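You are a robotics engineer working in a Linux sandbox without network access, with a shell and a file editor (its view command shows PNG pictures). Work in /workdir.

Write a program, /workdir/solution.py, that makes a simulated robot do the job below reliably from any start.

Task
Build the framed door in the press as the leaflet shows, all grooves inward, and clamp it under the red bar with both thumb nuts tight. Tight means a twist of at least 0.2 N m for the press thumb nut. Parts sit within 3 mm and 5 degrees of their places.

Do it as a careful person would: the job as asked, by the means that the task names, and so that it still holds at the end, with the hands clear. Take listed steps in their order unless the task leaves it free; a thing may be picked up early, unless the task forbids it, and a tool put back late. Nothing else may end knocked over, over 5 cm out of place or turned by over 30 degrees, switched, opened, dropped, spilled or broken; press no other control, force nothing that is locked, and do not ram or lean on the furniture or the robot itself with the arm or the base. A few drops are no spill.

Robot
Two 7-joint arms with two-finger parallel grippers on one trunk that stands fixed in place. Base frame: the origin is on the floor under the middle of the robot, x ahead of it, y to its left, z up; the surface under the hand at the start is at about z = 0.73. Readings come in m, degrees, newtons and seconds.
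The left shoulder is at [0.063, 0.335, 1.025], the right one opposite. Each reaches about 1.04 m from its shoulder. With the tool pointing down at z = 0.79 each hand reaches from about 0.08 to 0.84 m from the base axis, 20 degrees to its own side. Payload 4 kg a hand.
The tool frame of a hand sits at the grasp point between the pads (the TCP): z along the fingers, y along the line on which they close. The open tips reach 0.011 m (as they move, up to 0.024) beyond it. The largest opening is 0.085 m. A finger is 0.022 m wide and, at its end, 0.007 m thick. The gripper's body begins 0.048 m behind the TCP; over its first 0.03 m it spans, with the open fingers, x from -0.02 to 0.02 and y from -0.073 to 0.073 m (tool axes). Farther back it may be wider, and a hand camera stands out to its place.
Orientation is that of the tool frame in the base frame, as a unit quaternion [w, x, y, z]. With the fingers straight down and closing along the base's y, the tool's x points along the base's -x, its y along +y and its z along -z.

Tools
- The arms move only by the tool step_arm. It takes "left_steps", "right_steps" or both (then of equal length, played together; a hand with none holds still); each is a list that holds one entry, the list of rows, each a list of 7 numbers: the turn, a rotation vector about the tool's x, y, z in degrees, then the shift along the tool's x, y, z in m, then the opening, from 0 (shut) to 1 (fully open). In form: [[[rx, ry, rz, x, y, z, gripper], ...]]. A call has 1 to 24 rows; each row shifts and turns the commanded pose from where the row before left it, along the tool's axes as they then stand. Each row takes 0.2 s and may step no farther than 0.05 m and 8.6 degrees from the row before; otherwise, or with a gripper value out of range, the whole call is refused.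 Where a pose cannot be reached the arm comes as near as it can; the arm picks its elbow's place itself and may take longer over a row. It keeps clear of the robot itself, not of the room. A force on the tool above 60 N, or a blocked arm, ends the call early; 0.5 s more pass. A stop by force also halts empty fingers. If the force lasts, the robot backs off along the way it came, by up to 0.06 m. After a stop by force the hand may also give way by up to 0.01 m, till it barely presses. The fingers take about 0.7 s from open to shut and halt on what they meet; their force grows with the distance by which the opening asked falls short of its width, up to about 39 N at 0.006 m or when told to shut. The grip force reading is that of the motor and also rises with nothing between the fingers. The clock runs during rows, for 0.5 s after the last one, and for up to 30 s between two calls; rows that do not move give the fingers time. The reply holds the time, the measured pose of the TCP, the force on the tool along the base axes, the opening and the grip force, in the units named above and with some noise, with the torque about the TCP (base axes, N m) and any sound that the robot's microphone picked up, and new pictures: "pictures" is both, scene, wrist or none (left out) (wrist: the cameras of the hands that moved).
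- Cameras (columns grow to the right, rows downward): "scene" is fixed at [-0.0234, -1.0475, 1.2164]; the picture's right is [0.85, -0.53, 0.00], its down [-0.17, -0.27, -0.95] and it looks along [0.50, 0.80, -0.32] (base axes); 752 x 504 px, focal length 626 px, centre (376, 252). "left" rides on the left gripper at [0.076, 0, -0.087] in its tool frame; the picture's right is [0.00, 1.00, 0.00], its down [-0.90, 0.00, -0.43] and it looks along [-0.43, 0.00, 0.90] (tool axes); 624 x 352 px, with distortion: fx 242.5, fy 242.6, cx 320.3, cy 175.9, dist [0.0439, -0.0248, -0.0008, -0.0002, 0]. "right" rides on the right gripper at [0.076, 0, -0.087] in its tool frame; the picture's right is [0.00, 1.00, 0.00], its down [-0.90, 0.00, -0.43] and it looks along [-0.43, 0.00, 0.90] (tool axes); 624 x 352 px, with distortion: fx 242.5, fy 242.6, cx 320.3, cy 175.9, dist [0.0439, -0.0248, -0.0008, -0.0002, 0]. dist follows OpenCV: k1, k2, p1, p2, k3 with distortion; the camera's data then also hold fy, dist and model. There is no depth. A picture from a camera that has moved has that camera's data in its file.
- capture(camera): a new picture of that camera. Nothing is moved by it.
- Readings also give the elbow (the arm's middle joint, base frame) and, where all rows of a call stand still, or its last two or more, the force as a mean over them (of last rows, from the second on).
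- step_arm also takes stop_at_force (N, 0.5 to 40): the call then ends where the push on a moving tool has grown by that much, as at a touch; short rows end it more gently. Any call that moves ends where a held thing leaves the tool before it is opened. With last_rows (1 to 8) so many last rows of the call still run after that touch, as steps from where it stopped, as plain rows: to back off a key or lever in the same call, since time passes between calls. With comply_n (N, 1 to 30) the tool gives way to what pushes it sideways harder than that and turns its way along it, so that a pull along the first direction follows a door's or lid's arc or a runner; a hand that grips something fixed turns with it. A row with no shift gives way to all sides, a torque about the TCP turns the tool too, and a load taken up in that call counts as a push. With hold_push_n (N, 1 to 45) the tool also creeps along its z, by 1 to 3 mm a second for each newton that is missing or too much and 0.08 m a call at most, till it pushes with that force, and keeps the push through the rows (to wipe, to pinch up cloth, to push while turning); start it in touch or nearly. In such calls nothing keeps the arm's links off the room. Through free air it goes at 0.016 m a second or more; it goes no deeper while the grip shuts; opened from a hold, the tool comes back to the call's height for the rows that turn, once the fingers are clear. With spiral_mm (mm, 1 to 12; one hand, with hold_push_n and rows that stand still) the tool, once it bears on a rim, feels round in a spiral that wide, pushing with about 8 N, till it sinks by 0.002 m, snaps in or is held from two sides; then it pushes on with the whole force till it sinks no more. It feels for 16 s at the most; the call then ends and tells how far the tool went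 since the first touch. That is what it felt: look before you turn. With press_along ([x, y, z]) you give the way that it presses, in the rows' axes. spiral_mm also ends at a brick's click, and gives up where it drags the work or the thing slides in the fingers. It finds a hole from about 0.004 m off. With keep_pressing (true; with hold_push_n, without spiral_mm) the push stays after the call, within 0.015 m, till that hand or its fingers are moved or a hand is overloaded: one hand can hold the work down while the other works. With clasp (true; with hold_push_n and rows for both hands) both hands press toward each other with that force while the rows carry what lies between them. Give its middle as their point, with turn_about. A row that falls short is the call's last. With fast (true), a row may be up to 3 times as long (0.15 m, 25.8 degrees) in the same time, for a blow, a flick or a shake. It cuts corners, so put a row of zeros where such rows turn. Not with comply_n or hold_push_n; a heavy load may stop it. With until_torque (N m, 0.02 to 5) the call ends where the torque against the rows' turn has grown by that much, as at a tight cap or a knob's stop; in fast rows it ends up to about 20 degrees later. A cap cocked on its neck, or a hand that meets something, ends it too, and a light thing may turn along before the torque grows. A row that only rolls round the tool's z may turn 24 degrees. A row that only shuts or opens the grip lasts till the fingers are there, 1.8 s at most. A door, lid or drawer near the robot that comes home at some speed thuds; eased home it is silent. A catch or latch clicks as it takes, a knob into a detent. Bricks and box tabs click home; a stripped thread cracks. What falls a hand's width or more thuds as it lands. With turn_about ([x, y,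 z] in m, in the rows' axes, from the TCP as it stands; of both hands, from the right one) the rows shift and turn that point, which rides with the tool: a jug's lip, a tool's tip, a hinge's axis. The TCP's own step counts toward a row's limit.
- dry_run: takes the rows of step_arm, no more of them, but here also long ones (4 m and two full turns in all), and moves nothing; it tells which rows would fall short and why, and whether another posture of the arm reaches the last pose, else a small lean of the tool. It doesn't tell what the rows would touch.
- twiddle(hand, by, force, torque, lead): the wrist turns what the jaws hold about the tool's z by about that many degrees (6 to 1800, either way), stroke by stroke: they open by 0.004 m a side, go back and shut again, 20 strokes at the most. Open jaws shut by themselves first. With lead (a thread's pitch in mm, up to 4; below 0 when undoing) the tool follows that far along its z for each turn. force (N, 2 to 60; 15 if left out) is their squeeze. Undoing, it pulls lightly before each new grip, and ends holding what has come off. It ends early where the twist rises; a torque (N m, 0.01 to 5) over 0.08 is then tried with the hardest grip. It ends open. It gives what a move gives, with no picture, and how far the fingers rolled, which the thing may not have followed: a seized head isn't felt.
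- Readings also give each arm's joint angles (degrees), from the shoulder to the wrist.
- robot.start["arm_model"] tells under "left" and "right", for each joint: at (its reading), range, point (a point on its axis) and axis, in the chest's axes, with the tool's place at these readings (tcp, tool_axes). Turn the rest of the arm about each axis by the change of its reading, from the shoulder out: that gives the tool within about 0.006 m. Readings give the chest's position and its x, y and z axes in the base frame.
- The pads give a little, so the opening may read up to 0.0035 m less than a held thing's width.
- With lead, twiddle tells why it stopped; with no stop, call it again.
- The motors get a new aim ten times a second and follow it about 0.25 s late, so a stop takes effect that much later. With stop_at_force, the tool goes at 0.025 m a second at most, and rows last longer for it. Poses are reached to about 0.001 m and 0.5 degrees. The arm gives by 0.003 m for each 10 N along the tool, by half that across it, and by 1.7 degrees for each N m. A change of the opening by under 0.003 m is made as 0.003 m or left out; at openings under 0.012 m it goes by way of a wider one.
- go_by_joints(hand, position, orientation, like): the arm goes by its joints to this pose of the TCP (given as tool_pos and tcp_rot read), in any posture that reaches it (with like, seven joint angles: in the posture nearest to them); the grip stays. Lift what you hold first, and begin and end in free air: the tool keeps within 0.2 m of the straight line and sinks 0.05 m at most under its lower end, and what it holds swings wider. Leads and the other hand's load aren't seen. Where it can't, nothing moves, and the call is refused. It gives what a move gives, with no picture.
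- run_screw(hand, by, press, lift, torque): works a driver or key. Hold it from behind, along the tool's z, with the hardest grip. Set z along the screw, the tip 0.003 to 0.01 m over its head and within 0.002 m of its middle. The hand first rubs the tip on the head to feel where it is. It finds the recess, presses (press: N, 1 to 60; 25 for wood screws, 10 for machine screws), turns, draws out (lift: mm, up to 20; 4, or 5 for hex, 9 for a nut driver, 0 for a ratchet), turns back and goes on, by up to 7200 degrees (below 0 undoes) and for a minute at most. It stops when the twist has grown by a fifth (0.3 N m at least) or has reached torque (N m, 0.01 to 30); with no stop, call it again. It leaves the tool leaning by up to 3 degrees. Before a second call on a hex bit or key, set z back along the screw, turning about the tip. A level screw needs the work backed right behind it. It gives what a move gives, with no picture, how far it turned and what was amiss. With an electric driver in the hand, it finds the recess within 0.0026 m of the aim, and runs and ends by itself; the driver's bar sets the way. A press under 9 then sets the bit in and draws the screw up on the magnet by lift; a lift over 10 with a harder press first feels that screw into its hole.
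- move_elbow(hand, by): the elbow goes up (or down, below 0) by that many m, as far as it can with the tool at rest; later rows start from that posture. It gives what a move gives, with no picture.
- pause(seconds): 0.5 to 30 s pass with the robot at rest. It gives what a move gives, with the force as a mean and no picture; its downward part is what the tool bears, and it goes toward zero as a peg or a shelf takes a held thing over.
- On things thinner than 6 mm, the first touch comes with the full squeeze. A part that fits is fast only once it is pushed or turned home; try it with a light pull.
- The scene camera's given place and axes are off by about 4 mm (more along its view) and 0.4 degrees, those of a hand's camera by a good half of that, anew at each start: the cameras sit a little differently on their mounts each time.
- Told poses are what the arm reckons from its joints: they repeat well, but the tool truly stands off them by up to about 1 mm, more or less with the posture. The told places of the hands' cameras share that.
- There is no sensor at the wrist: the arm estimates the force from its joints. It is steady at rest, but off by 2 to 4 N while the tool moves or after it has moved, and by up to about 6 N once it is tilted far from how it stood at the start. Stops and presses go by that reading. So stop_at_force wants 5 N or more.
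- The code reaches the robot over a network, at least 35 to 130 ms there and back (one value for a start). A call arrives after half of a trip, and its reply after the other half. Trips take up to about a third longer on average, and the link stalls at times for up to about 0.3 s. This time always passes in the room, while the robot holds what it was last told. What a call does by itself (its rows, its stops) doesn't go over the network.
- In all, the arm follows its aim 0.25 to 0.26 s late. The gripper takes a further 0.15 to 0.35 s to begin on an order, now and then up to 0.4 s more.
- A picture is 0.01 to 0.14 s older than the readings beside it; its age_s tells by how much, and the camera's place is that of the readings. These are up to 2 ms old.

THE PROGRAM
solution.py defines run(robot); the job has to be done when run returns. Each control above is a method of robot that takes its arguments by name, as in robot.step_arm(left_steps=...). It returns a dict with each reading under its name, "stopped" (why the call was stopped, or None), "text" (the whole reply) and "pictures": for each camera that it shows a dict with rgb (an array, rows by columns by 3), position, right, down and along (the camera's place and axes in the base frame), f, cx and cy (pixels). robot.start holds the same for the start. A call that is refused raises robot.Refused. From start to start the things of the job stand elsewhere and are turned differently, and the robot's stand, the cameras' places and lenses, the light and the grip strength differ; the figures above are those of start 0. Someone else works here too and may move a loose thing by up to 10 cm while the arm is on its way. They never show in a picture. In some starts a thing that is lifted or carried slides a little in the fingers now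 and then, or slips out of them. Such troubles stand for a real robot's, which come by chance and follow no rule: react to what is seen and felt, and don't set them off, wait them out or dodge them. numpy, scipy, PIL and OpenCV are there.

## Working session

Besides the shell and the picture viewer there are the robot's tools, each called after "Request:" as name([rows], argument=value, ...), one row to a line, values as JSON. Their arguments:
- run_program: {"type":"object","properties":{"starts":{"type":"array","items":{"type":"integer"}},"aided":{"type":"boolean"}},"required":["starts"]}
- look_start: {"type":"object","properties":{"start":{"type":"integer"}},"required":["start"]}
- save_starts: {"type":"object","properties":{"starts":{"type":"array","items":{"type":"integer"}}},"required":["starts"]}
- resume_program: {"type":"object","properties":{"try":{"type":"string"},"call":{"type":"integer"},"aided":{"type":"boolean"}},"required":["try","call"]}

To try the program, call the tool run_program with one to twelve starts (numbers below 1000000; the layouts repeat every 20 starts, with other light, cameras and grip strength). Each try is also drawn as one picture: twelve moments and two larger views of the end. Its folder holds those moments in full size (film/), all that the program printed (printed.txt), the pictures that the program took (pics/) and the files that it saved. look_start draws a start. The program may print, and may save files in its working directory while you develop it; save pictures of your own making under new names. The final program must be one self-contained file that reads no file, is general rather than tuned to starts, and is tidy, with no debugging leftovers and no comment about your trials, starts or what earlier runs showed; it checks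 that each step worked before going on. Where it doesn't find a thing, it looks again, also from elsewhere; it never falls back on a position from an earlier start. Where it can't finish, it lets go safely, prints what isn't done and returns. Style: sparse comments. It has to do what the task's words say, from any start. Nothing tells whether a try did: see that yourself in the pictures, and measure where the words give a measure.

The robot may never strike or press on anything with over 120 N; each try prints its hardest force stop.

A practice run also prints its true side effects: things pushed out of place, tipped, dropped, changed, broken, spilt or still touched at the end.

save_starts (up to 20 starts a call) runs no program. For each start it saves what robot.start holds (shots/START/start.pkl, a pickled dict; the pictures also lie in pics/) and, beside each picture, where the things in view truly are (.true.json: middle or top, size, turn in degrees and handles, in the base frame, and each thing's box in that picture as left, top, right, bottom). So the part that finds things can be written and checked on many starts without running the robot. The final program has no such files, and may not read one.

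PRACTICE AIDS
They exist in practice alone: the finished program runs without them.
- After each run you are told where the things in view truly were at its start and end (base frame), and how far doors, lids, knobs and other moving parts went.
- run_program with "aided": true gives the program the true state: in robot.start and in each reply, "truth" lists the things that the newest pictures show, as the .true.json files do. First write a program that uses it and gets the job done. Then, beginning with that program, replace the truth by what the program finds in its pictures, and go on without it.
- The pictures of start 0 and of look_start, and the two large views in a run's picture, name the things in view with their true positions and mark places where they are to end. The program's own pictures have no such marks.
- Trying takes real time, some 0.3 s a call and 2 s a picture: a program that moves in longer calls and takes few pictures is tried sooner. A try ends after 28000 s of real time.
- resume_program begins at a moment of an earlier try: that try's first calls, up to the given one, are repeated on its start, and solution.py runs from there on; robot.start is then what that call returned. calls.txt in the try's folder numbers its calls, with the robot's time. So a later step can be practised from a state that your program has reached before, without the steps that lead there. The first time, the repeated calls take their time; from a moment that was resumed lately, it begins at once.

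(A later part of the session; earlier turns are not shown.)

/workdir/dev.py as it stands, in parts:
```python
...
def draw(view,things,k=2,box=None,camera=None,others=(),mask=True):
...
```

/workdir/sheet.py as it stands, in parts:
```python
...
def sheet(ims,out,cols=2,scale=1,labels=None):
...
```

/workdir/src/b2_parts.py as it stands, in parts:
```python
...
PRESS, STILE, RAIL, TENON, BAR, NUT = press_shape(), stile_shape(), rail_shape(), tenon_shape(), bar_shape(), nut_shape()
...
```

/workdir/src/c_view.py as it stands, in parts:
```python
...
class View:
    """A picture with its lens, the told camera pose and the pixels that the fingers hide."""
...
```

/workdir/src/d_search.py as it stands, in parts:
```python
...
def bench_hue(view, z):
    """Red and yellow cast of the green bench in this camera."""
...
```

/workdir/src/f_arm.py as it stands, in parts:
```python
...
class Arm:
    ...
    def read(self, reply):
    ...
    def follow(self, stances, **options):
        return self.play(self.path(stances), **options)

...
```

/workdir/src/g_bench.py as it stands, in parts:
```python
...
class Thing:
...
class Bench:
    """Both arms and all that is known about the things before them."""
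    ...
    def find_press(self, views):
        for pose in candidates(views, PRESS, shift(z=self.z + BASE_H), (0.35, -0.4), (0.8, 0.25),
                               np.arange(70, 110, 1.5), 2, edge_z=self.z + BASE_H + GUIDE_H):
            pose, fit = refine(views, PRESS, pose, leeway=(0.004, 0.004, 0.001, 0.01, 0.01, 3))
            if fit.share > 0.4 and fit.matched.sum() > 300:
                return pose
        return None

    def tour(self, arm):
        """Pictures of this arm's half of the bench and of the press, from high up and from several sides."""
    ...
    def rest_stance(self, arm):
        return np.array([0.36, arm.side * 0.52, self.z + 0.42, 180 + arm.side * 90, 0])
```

```bash
cd /workdir; cat src/e_space.py src/f_arm.py src/g_bench.py x1.py dev.py build.py
```

```text
# ---------------------------------------------------------------- free space
# A stance is the tool's (x, y, z, azimuth, lean), as downward takes them.

WRIST, UPPER_ARM, FOREARM = 0.3095, 0.4208, 0.3143
STANCE_SCALE = np.array([1, 1, 1, 0.004, 0.005])


def pose_of(stance):
    return downward(stance[:3], stance[3], stance[4])


def stance_of(pose, near=0.0):
    azimuth = near + wrap(np.degrees(np.arctan2(pose[0, 1], -pose[1, 1])) - near)
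    outward = turn(EZ, azimuth)[:3, 0]
    return np.r_[pose[:3, 3], azimuth, np.degrees(np.arctan2(-pose[:3, 2] @ outward, -pose[2, 2]))]


def raised(stance, by):
    return stance + np.array([0, 0, by, 0, 0])


def between(a, b, step):
    count = int(np.linalg.norm((b - a) * STANCE_SCALE) / step) + 1
    return np.linspace(a, b, count + 1)[1:]


def hand_boxes(gap):
    """Corners (lo, hi) of boxes that hold the hand, in the tool frame."""
    g, tip = gap / 2, tip_reach(gap)
    boxes = [((-0.02, -0.045, -0.1), (0.02, 0.045, -0.044)), ((-0.056, -0.018, -0.122), (-0.028, 0.018, -0.079)),
             ((0.058, -0.017, -0.118), (0.1, 0.017, -0.08)), ((0.03, -0.012, -0.127), (0.08, 0.012, -0.1)),
             ((0.03, -0.048, -0.164), (0.081, 0.048, -0.133))]
    for x, y0, y1, z0, z1 in ((0.011, g, g + 0.008, tip - 0.04, tip), (0.011, g, g + 0.014, tip - 0.04, tip - 0.006),
                              (0.015, g, g + 0.035, -0.045, tip - 0.04), (0.02, g, max(0.068, g + 0.035), -0.096, -0.034)):
        boxes += [((-x, y0, z0), (x, y1, z1)), ((-x, -y1, z0), (x, -y0, z1))]
    return np.array(boxes)


def box_distance(points, boxes):
    """Least distance from the points to the boxes; below 0 where one is inside."""
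    if not len(points):
        return 1.0
    beyond = np.maximum(boxes[:, None, 0] - points, points - boxes[:, None, 1])
    return float((np.sqrt((np.maximum(beyond, 0) ** 2).sum(2)) + np.minimum(beyond.max(2), 0)).min())


def rod_distance(points, a, b, radius):
    if not len(points):
        return 1.0
    s = np.clip((points - a) @ (b - a) / ((b - a) @ (b - a)), 0, 1)
    return float(np.linalg.norm(points - a - s[:, None] * (b - a), axis=1).min()) - radius


def corners(boxes):
    return np.vstack([list(itertools.product(*box.T)) for box in boxes])


def skin(boxes, spacing):
    """Points over the faces of the boxes."""
    points = []
    for lo, hi in boxes:
        grid = np.stack(np.meshgrid(*(np.linspace(a, b, int((b - a) / spacing) + 2) for a, b in zip(lo, hi))), -1)
        grid = grid.reshape(-1, 3)
        points.append(grid[(np.isclose(grid, lo) | np.isclose(grid, hi)).any(1)])
    return np.vstack(points)


class Space:
    """Where one arm may go, with its fingers at gap and a load (boxes in the tool frame) between them."""

    def __init__(self, arm, points, floor, wall, gap, load=()):
        self.arm, self.points, self.floor, self.wall = arm, points.astype(np.float32), floor, wall
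        self.boxes = np.array([*hand_boxes(gap), *load], np.float32)
        self.corners = corners(self.boxes)
        self.lo, self.hi = self.corners.min(0) - 0.04, self.corners.max(0) + 0.04

    def clearance(self, pose):
        local = ((self.points - pose[:3, 3].astype(np.float32)) @ pose[:3, :3].astype(np.float32))
        near = local[((local > self.lo) & (local < self.hi)).all(1)]
        outer = place(pose, self.corners)
        wrist = pose[:3, 3] - WRIST * pose[:3, 2]
        forearm = wrist + 0.25 * unit(self.arm.shoulder - wrist)
        tall = self.points[self.points[:, 2] > min(wrist[2], forearm[2]) - 0.09]
        return min(0.04, box_distance(near, self.boxes), outer[:, 2].min() - self.floor,
                   self.wall - max(outer[:, 0].max(), wrist[0] + 0.05),
                   rod_distance(local[(local[:, 2] < -0.05) & (np.abs(local[:, :2]) < 0.1).all(1)],
                                -0.125 * EZ, -WRIST * EZ, 0.04),
                   rod_distance(tall, wrist, forearm, 0.05))

    def allows(self, stance, margin):
        return self.arm.ease(stance) > 0 and self.clearance(pose_of(stance)) >= margin

    def route(self, start, goal, margin=0.018):
        """Stances that lead from start to goal, or None."""
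        ends = [(end, self.clearance(pose_of(end)) - 0.002, min(self.arm.ease(end), 0) - 1e-6) for end in (start, goal)]

        def free(stance):
            need, slack = margin, 0
            for end, room, ease in ends:
                away = np.linalg.norm((stance - end) * STANCE_SCALE)
                need, slack = min(need, room + 0.15 * max(away - 0.03, 0)), min(slack, ease + 0.5 * max(away - 0.05, 0))
            return self.arm.ease(stance) >= slack and self.clearance(pose_of(stance)) >= need

        def open_between(a, b):
            stances = between(a, b, 0.012)
            return all(free(s) for s in (*stances[4::6], *stances))

        if open_between(start, goal):
            return [goal]
        rng = np.random.default_rng(1)
        nodes = [start, goal] + [raised(end, h) for end in (start, goal) for h in (0.04, 0.09, 0.15, 0.22)]
        known = {}
        for spread in (0.08, 0.15, 0.25):
            for _ in range(70):
                node = start + (goal - start) * np.clip(rng.uniform(-0.3, 1.3), 0, 1) + rng.normal(size=5) * spread * (1, 1, 0, 40, 40)
                node[3:] += (goal - start)[3:] * rng.uniform(-0.3, 0.3)
                node[2] = rng.uniform(min(start[2], goal[2]), self.floor + 0.45)
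                if free(node):
                    nodes.append(node)
            scaled = np.array(nodes) * STANCE_SCALE
            cost = np.linalg.norm(scaled[:, None] - scaled, axis=2) + 0.03
            for (i, j), ok in known.items():
                cost[i, j] = cost[j, i] = cost[i, j] * ok
            for _ in range(400):
                before, chain = dijkstra(cost, indices=0, return_predecessors=True)[1], [1]
                while chain[0] > 0:
                    chain.insert(0, before[chain[0]])
                if chain[0] < 0:
                    break
                for i, j in zip(chain, chain[1:]):
                    if (i, j) not in known:
                        known[i, j] = open_between(nodes[i], nodes[j])
                    if not known[i, j]:
                        cost[i, j] = cost[j, i] = 0
                        break
                else:
                    return [nodes[i] for i in chain[1:]]
        return None


# ---------------------------------------------------------------- an arm

FULL_GAP = 0.085


class Arm:
    """Moves one hand to absolute poses and keeps its latest readings."""

    def __init__(self, robot, name):
        self.robot, self.name = robot, name
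        self.side = 1 if name == "left" else -1
        self.shoulder = np.add(robot.start["chest position"], robot.start["arm_model"][name]["point"][1])
        self.offset, self.camera_error = np.zeros(3), np.eye(4)
        self.opening, self.cast = FULL_GAP, (0.0, 0.0)
        self.stance = np.array([0, 0, 0, 180.0, 0])
        self.read(robot.start)
        self.aim = self.tool

    def read(self, reply):
        w, x, y, z = reply[self.name + "_tcp_rot"]
        self.tool = frame(Rotation.from_quat([x, y, z, w]).as_matrix(), reply[self.name + "_tool_pos"] + self.offset)
        self.gap, self.force = reply[self.name + "_finger_gap"], np.array(reply[self.name + "_wrist_force"])
        self.moment, self.joints = np.array(reply[self.name + "_moment"]), reply[self.name + "_joint angles"]
        self.elbow = np.array(reply[self.name + "_elbow"])
        self.reply, self.stopped = reply, reply.get("stopped")
        picture = reply.get("pictures", {}).get(self.name)
        self.view = None
        if picture is not None:
            self.view = View(self.name, picture, self.gap)
            self.tool = frame(self.view.told[:3, :3] @ MOUNT[:3, :3].T, self.tool[:3, 3])
            self.view.tool, self.view.cast = self.tool, self.cast
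            self.view.pose = self.tool @ MOUNT @ self.camera_error
        self.stance = stance_of(self.tool, self.stance[3])

    def heading(self, stance):
        wrist = pose_of(stance)[:3] @ (0, 0, -WRIST, 1)
        return np.degrees(np.arctan2(*(wrist - self.shoulder)[1::-1]))

    def unwound(self, stance):
        """The same stance with the azimuth that lies within the last joint's travel."""
        middle = self.heading(stance) + 180 + self.side * 165
        return np.r_[stance[:3], middle + wrap(stance[3] - middle), stance[4]]

    def ease(self, stance):
        """How far (about in m) a stance is from the arm's limits; below 0 it is out of reach."""
        pose = pose_of(stance)
        span = pose[:3, 3] - WRIST * pose[:3, 2] - self.shoulder
        length = np.linalg.norm(span)
        if not 0.27 < length < 0.724:
            return min(length - 0.27, 0.724 - length)
        sag = np.arccos((length ** 2 + FOREARM ** 2 - UPPER_ARM ** 2) / (2 * length * FOREARM))
        along = span / length
        forearm = along * np.cos(sag) - unit(EZ - along * along[2]) * np.sin(sag)
        bend = np.degrees(np.arccos(np.clip(forearm @ pose[:3, 2], -1, 1)))
        wound = stance[3] - np.degrees(np.arctan2(span[1], span[0])) - 180 - self.side * 165
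        return min(length - 0.27, 0.724 - length, (112 - bend) * 0.004, (181 - abs(wound)) * 0.002, span[0] - 0.1)

    def rows(self, poses):
        rows, last = [], self.aim
        for pose in poses:
            d = untwist(inv(last) @ pose)
            rows.append([*map(float, d[3:]), *map(float, d[:3]), min(self.opening / FULL_GAP, 1.0)])
            last = pose
        return rows

    def play(self, poses, look=False, touching=False, **options):
        """One row for each pose. Returns why it stopped, or None."""
        poses = list(poses) + [poses[-1]] * (2 if look else 0)
        for i in range(0, len(poses), 24):
            part, last = poses[i:i + 24], i + 24 >= len(poses)
            travel = np.linalg.norm(untwist(inv(self.aim) @ part[-1]) * (1, 1, 1, 0.004, 0.004, 0.004))
            self.stance[3] = self.azimuth_after(part)
            self.read(self.robot.step_arm(**{self.name + "_steps": [self.rows(part)]}, **options,
                                          pictures="wrist" if look and last else "none"))
            if self.stopped:
                self.stance = stance_of(self.tool, self.stance[3])
                self.aim = self.tool
                return self.stopped
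            self.aim = part[-1]
            miss = untwist(inv(self.aim) @ self.tool)
            if not touching and np.linalg.norm(miss[:3]) < 0.004 and np.linalg.norm(miss[3:]) < 1.5:
                self.aim = blend(self.aim, self.tool, float(np.clip(0.15 + 3 * travel, 0, 0.6)))
        return None

    def azimuth_after(self, poses):
        azimuth = self.stance[3]
        for pose in poses:
            azimuth = stance_of(pose, azimuth)[3]
        return azimuth

    def line(self, goal, step=0.02, **options):
        """Straight to a pose nearby."""
        d = untwist(inv(self.aim) @ goal)
        count = int(max(np.linalg.norm(d[:3]) / step, np.linalg.norm(d[3:]) / min(6.0, step * 600)) - 1e-6) + 1
        return self.play([blend(self.aim, goal, (i + 1) / count) for i in range(count)], **options)

    def path(self, stances, step=0.036):
        poses, last = [], stance_of(self.aim, self.stance[3])
        for stance in stances:
            count = int(max(np.linalg.norm((stance - last)[:3]) / step, np.linalg.norm((stance - last)[3:]) / 7.5)) + 1
            poses += [pose_of(s) for s in np.linspace(last, stance, count + 1)[1:]]
            last = stance
        return poses

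    def follow(self, stances, **options):
        return self.play(self.path(stances), **options)

    def falls_short(self, stances):
        """The robot's own word on a string of stances: None, or why it would fall short."""
        poses, last = [], stance_of(self.aim, self.stance[3])
        for stance in stances:
            count = int(np.linalg.norm((stance - last)[3:]) / 50) + 1
            poses += [pose_of(s) for s in np.linspace(last, stance, count + 1)[1:]]
            last = stance
        try:
            reply = self.robot.dry_run(**{self.name + "_steps": [self.rows(poses[:24])]})
        except self.robot.Refused:
            return None
        return reply.get(self.name + " hand would fall short")

    def set_gap(self, opening, **options):
        self.opening = opening
        return self.play([self.aim], **options)

    def look(self):
        self.play([self.aim], look=True, touching=True)
        return self.view


# ---------------------------------------------------------------- the bench

FLIP = turn(EX, 180)
WALL_BEHIND = 0.235
STAND = box_shape("wood", 0.15, 0.07, 0.024, (1, 1, 1)).done()


class Thing:
    def __init__(self, name, shape, pose):
        self.name, self.shape, self.pose = name, shape, pose
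        self.fitted = False
        boxes = [(shape.lo, shape.hi)] if len(shape.boxes) < 3 else list(shape.boxes)
        boxes += [(a[0] - (r, r, 0.01), a[-1] + (r, r, 0.004 + 0.9 * r)) for a, r in shape.rods if shape is PRESS]
        self.skin = skin(boxes, 0.014 if shape is LEAFLET else 0.008)


class Bench:
    """Both arms and all that is known about the things before them."""

    def __init__(self, robot):
        self.robot = robot
        self.arms = [Arm(robot, name) for name in HANDS]
        self.things, self.held = [], {}
        self.z = 0.73
        self.press = None

    def other(self, arm):
        return self.arms[arm is self.arms[0]]

    def solids(self, *without):
        return [(t.shape, t.pose) for t in self.things if t not in without]

    def space(self, arm, gap=None, load=None, grip=None, without=(), alone=False):
        """Free space for an arm; load is a thing held at grip. With alone, the other hand doesn't count."""
        points = [place(t.pose, t.skin) for t in self.things if t is not load and t not in without]
        if not alone:
            other = self.other(arm)
            shank = [((-0.04, -0.04, -WRIST - 0.04), (0.04, 0.04, -0.1))]
            points.append(place(other.tool, skin([*hand_boxes(other.gap), *np.array(shank)], 0.025)))
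        boxes = []
        if load is not None:
            count = int((load.shape.hi - load.shape.lo).max() / 0.03) + 1
            cuts = np.linspace(0, 1, count + 1)
            axis = np.eye(3)[np.argmax(load.shape.hi - load.shape.lo)] * (load.shape.hi - load.shape.lo)
            for a, b in zip(cuts, cuts[1:]):
                piece = place(grip, corners([np.array([load.shape.lo + a * axis, load.shape.hi - (1 - b) * axis])]))
                boxes.append((piece.min(0), piece.max(0)))
        wall = self.press.pose[0, 3] + WALL_BEHIND if self.press else 0.7
        return Space(arm, np.vstack(points), self.z, wall, arm.opening if gap is None else gap, boxes)

    def find_press(self, views):
        for pose in candidates(views, PRESS, shift(z=self.z + BASE_H), (0.35, -0.4), (0.8, 0.25),
                               np.arange(70, 110, 1.5), 2, edge_z=self.z + BASE_H + GUIDE_H):
            pose, fit = refine(views, PRESS, pose, leeway=(0.004, 0.004, 0.001, 0.01, 0.01, 3))
            if fit.share > 0.4 and fit.matched.sum() > 300:
                return pose
        return None

    def tour(self, arm):
        """Pictures of this arm's half of the bench and of the press, from high up and from several sides."""
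        x, y = self.press.pose[:2, 3]
        views = []
        for dx, dy, dz, spin, lean in ((-0.14, 0.24, 0.35, 0, 0), (-0.02, 0.42, 0.37, 25, 0), (-0.08, 0.16, 0.35, 90, 0),
                                       (-0.02, 0.22, 0.35, 180, -25), (-0.05, 0.0, 0.32, 180, -35), (-0.06, 0.14, 0.33, 250, 10)):
            stance = np.array([x + dx, y + arm.side * dy, self.z + dz, 180 + arm.side * spin, lean])
            for _ in range(30):
                if arm.ease(stance) > 0.02:
                    break
                stance[:2] += 0.1 * ((0.42, arm.side * 0.25) - stance[:2])
            arm.follow([stance], look=True)
            views.append(arm.view)
        return views

    def rest_stance(self, arm):
        return np.array([0.36, arm.side * 0.52, self.z + 0.42, 180 + arm.side * 90, 0])

def run(robot):
    import pickle
    b=Bench(robot); views=[]
    for a in b.arms:
        a.cast=a.view.cast=bench_hue(a.view,b.z); views.append(a.view)
    b.press=Thing('press',PRESS,b.find_press(views)); b.things.append(b.press)
    print(robot.dry_run(right_steps=[[[0,0,0,0,0,0.01,1]]]))
    r=b.arms[1]; r.follow([b.rest_stance(r)])
    for a in b.arms:
        vs=b.tour(a); views+=vs
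        print(a.name,a.stance.round(2),a.joints)
        a.follow([b.rest_stance(a)]); print(a.stance.round(2),a.joints,a.elbow)
    pickle.dump([(v.name,v.rgb.astype(np.uint8),{k:x for k,x in v.__dict__.items() if k not in('rgb','tones')}) for v in views],open('views.pkl','wb'))
import glob,pickle,sys,os,json,time
for _f in sorted(glob.glob('/workdir/src/*.py')): exec(compile(open(_f).read(),_f,'exec'))
from sheet import sheet
np.set_printoptions(precision=4,suppress=True,linewidth=170)
def logviews(run):
    out=[]
    for h,c,l in pickle.load(open(glob.glob(f'runs/{run:03d}_*')[0]+'/log.pkl','rb')):
        v=View(h,c['pictures'][h],l.get(h+'_finger_gap')); v.reading=l; out.append(v)
    return out
def draw(view,things,k=2,box=None,camera=None,others=(),mask=True):
    im=np.clip(view.rgb,0,255).astype(np.uint8)[...,::-1].copy()
    if mask:
        e=cv2.morphologyEx(view.clear,cv2.MORPH_GRADIENT,np.ones((2,2),np.uint8))>0; im[e]=(255,0,255)
    im=cv2.resize(im,None,fx=k,fy=k,interpolation=cv2.INTER_CUBIC); allp=[]
    for s,p in things:
        i,px,n,w=visible(view,view.pose if camera is None else camera,s,p,[t for t in list(things)+list(others) if t[1] is not p])
        o,st=edge_offsets(view,px,n,1.5); allp+=list(px)
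        for q,oo,ss in zip(px,o,st):
            cv2.circle(im,tuple(np.round(((q+.5)*k-.5)*16).astype(int)),10,(0,255,0) if abs(oo)<.8 and ss>4 else (0,0,255),-1,cv2.LINE_AA,4)
    if box=='auto' and allp:
        a=np.array(allp); box=[*(np.maximum(a.min(0)-10,0)).astype(int),*(a.max(0)+10).astype(int)]
    if box is not None and box!='auto': im=im[box[1]*k:box[3]*k,box[0]*k:box[2]*k]
    return im
import glob,sys
src=''.join(open(f).read() for f in sorted(glob.glob('/workdir/src/*.py')))
for extra in sys.argv[1:]: src+='\n\n'+open(extra).read()
open('/workdir/solution.py','w').write(src.rstrip()+'\n')
```

```bash
cd /workdir; cat >> dev.py <<'E'
def tourviews(path):
    out=[]
    for name,rgb,d in pickle.load(open(path,'rb')):
        v=View.__new__(View); v.__dict__.update(d); v.rgb=rgb.astype(np.float32); v.tones={}; out.append(v)
    return out
def truth(layout):
    out={}
    for f in glob.glob(f'shots/{layout%20}/pics/*.true.json')+glob.glob(f'shots/{layout%20}/*.true.json'):
        j=json.load(open(f))
        for t in (j if isinstance(j,list) else j.get('things',j.get('truth'))): out[t['name']]=t
    return out
E
cat > t9.py <<'E'
exec(open('dev.py').read())
vs=tourviews('runs/005_start11/views.pkl')
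sheet([draw(v,[],1) for v in vs[2:]],'v/a.png',3,1)
for k,t in truth(11).items(): print(t)
E
python t9.py; ls shots/11 shots/11/pics; cat sheet.py
```

```text
{'name': 'door stile', 'centre': [0.445, -0.337, 0.752], 'size': [0.3, 0.018, 0.045], 'yaw': -94.0, 'tilt': 180, 'foot_top_z': [0.73, 0.775], 'box': [-12, 95, 142, 125]}
{'name': 'door rail', 'centre': [0.654, 0.302, 0.78], 'size': [0.045, 0.018, 0.1], 'yaw': -98.0, 'tilt': 0, 'foot_top_z': [0.73, 0.83], 'box': [381, 200, 410, 237]}
{'name': 'loose tenon', 'centre': [0.57, 0.063, 0.755], 'size': [0.022, 0.008, 0.038], 'yaw': -90.0, 'tilt': 0, 'foot_top_z': [0.736, 0.774], 'box': [273, 172, 287, 181]}
{'name': 'centre panel', 'centre': [0.716, -0.537, 0.793], 'size': [0.224, 0.006, 0.114], 'yaw': -52.0, 'tilt': 0, 'foot_top_z': [0.736, 0.85], 'box': [-13, 201, 47, 253]}
{'name': 'clamp bar', 'centre': [0.526, -0.256, 0.741], 'size': [0.396, 0.03, 0.022], 'yaw': -84.0, 'tilt': 0, 'foot_top_z': [0.73, 0.752], 'box': [9, 132, 219, 169]}
{'name': 'press thumb nut', 'centre': [0.612, -0.617, 0.739], 'size': [0.026, 0.026, 0.018], 'yaw': -177.0, 'tilt': 0, 'foot_top_z': [0.73, 0.748]}
{'name': 'rail holder', 'centre': [0.594, 0.141, 0.739], 'size': [0.2, 0.09, 0.018], 'yaw': -90.0, 'tilt': 0, 'foot_top_z': [0.73, 0.748], 'box': [269, 160, 370, 203]}
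{'name': 'leaflet', 'centre': [0.769, 0.155, 0.875], 'size': [0.42, 0.136, 0.29], 'yaw': -88.0, 'tilt': 0, 'foot_top_z': [0.73, 1.02], 'box': [194, 222, 439, 367]}
shots/11:
pics
start.pkl

shots/11/pics:
000_left.json
000_left.png
000_left.true.json
000_right.json
000_right.png
000_right.true.json
000_scene.json
000_scene.png
000_scene.true.json
import cv2,numpy as np,sys
def sheet(ims,out,cols=2,scale=1,labels=None):
    ims=[cv2.resize(i,None,fx=scale,fy=scale,interpolation=cv2.INTER_CUBIC if scale>1 else cv2.INTER_AREA) if scale!=1 else i.copy() for i in ims]
    H=max(i.shape[0] for i in ims);W=max(i.shape[1] for i in ims)
    rows=(len(ims)+cols-1)//cols
    S=np.zeros((rows*H,cols*W,3),np.uint8)
    for k,i in enumerate(ims):
        if labels: cv2.putText(i,str(labels[k]),(4,16),0,0.5,(255,255,0),1)
        S[k//cols*H:k//cols*H+i.shape[0],k%cols*W:k%cols*W+i.shape[1]]=i
    cv2.imwrite(out,S)
if __name__=='__main__':
    out,cols,scale=sys.argv[1],int(sys.argv[2]),float(sys.argv[3])
    fs=sys.argv[4:]
    sheet([cv2.imread(f) for f in fs],out,cols,scale,[f.split('/')[-1][:-4] for f in fs])
```

View /workdir/v/a.png

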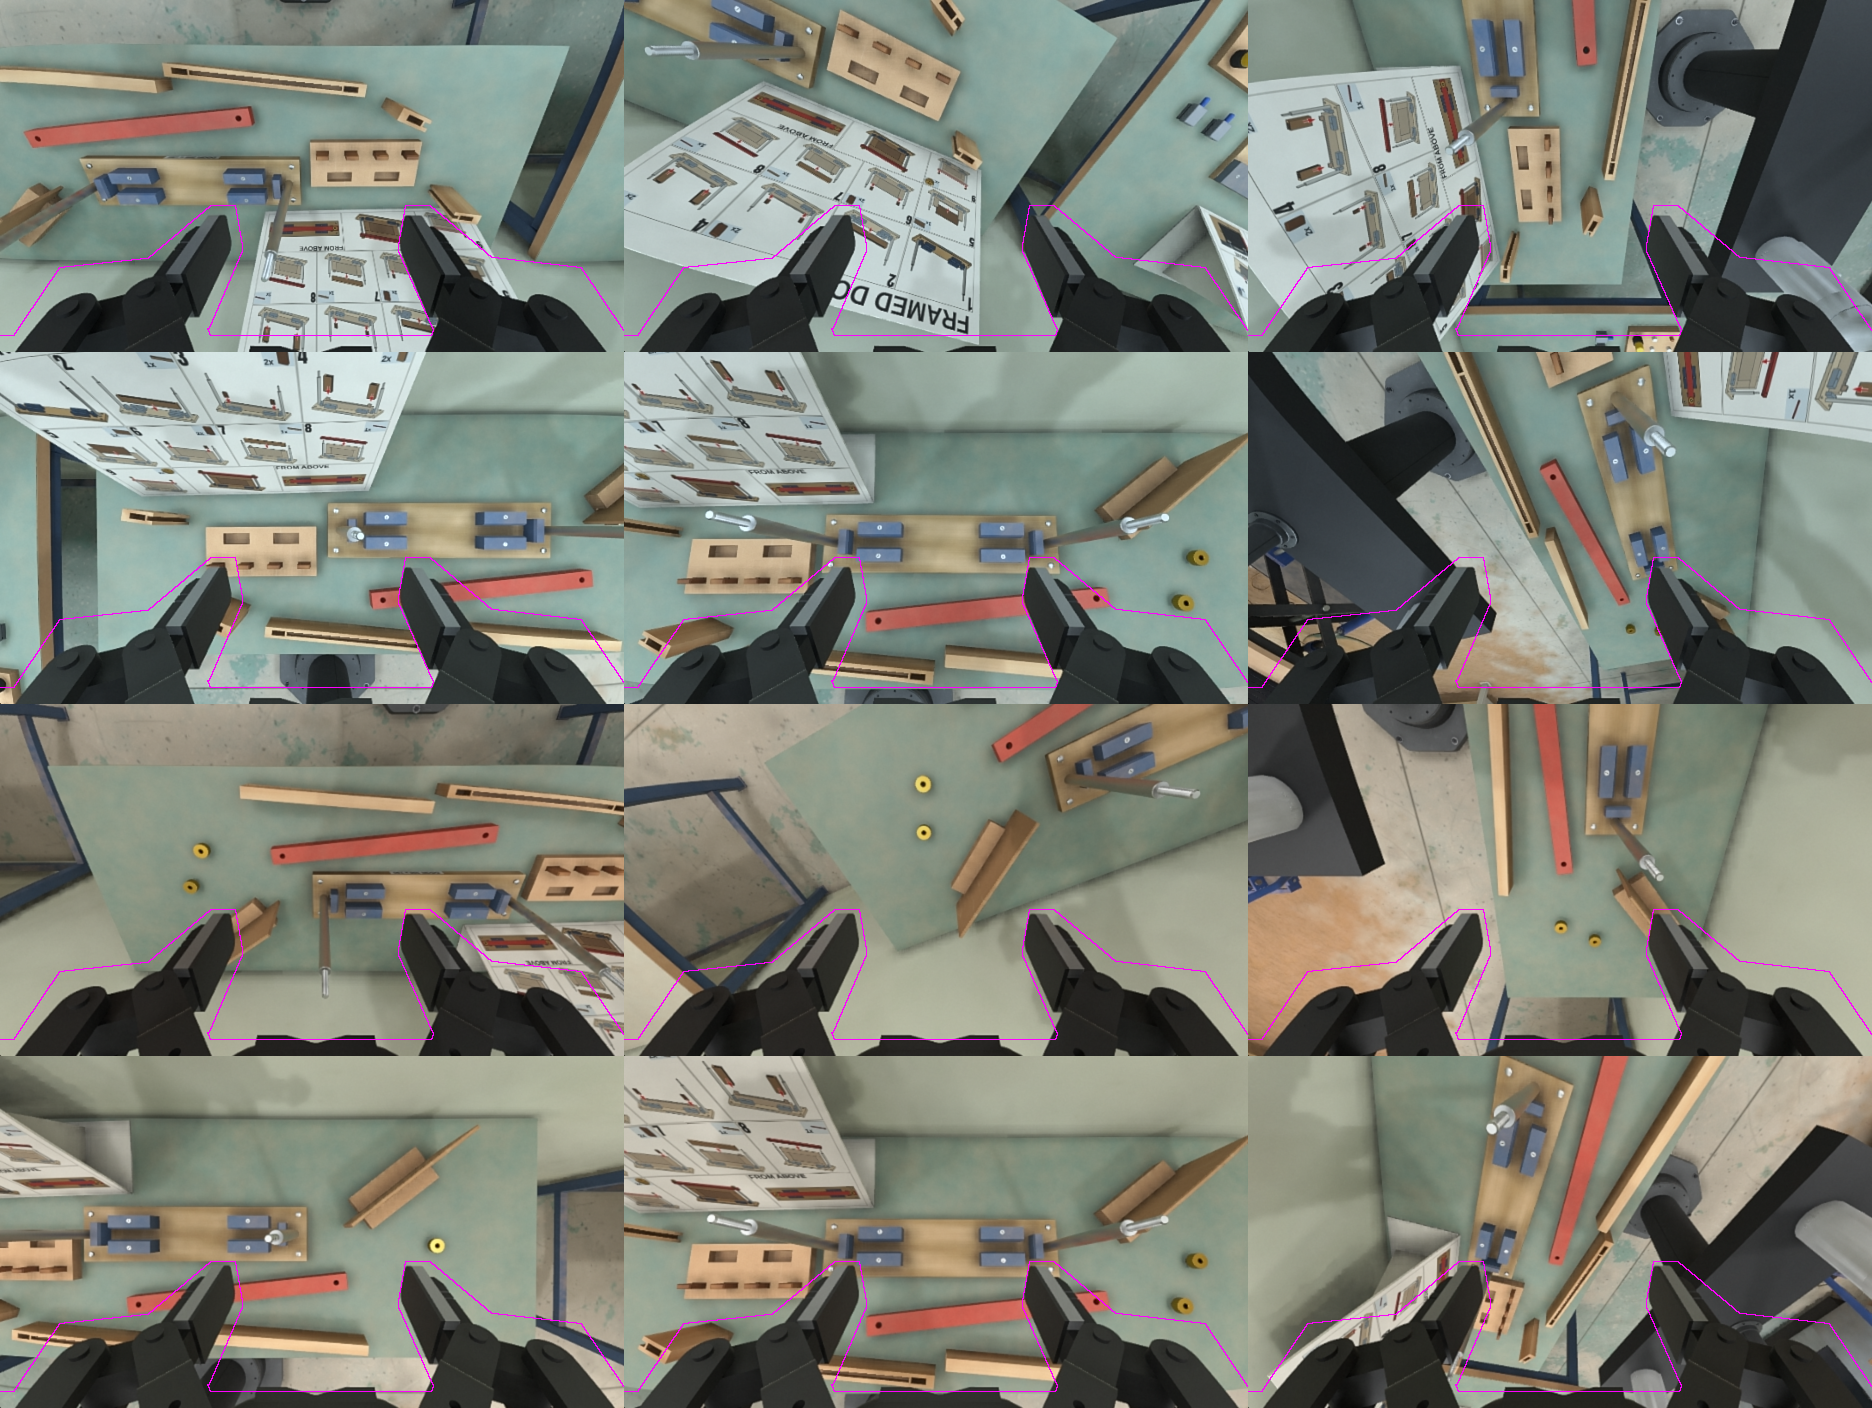

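View /workdir/start0/pics/000_scene.png

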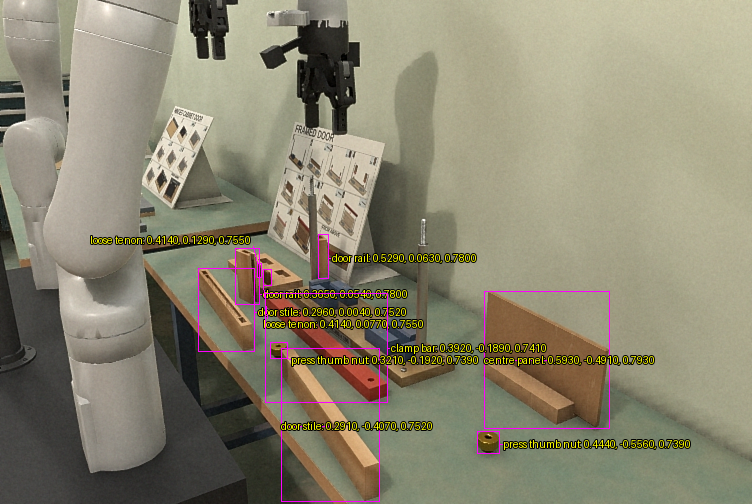

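```bash
cd /workdir; cat > x1.py <<'E'
def run(robot):
    import pickle
    b=Bench(robot); views=[]; tr={}
    orig=robot.step_arm
    def note(r):
        for t in r.get('truth',[]): tr[(t['name'],tuple(t['centre']))]=t
    class R:
        start=robot.start; Refused=robot.Refused
        def step_arm(self,**k):
            r=robot.step_arm(**k); note(r); return r
    note(robot.start)
    for a in b.arms:
        a.robot=R()
        a.cast=a.view.cast=bench_hue(a.view,b.z); views.append(a.view)
    b.press=Thing('press',PRESS,b.find_press(views)); b.things.append(b.press)
    r=b.arms[1]; r.follow([b.rest_stance(r)])
    for a in b.arms:
        vs=b.tour(a); views+=vs
        a.follow([b.rest_stance(a)])
    pickle.dump([(v.name,v.rgb.astype(np.uint8),{k:x for k,x in v.__dict__.items() if k not in('rgb','tones')}) for v in views],open('views.pkl','wb'))
    pickle.dump(list(tr.values()),open('truth.pkl','wb'))
E
python build.py x1.py
```

```text
(no output)
```

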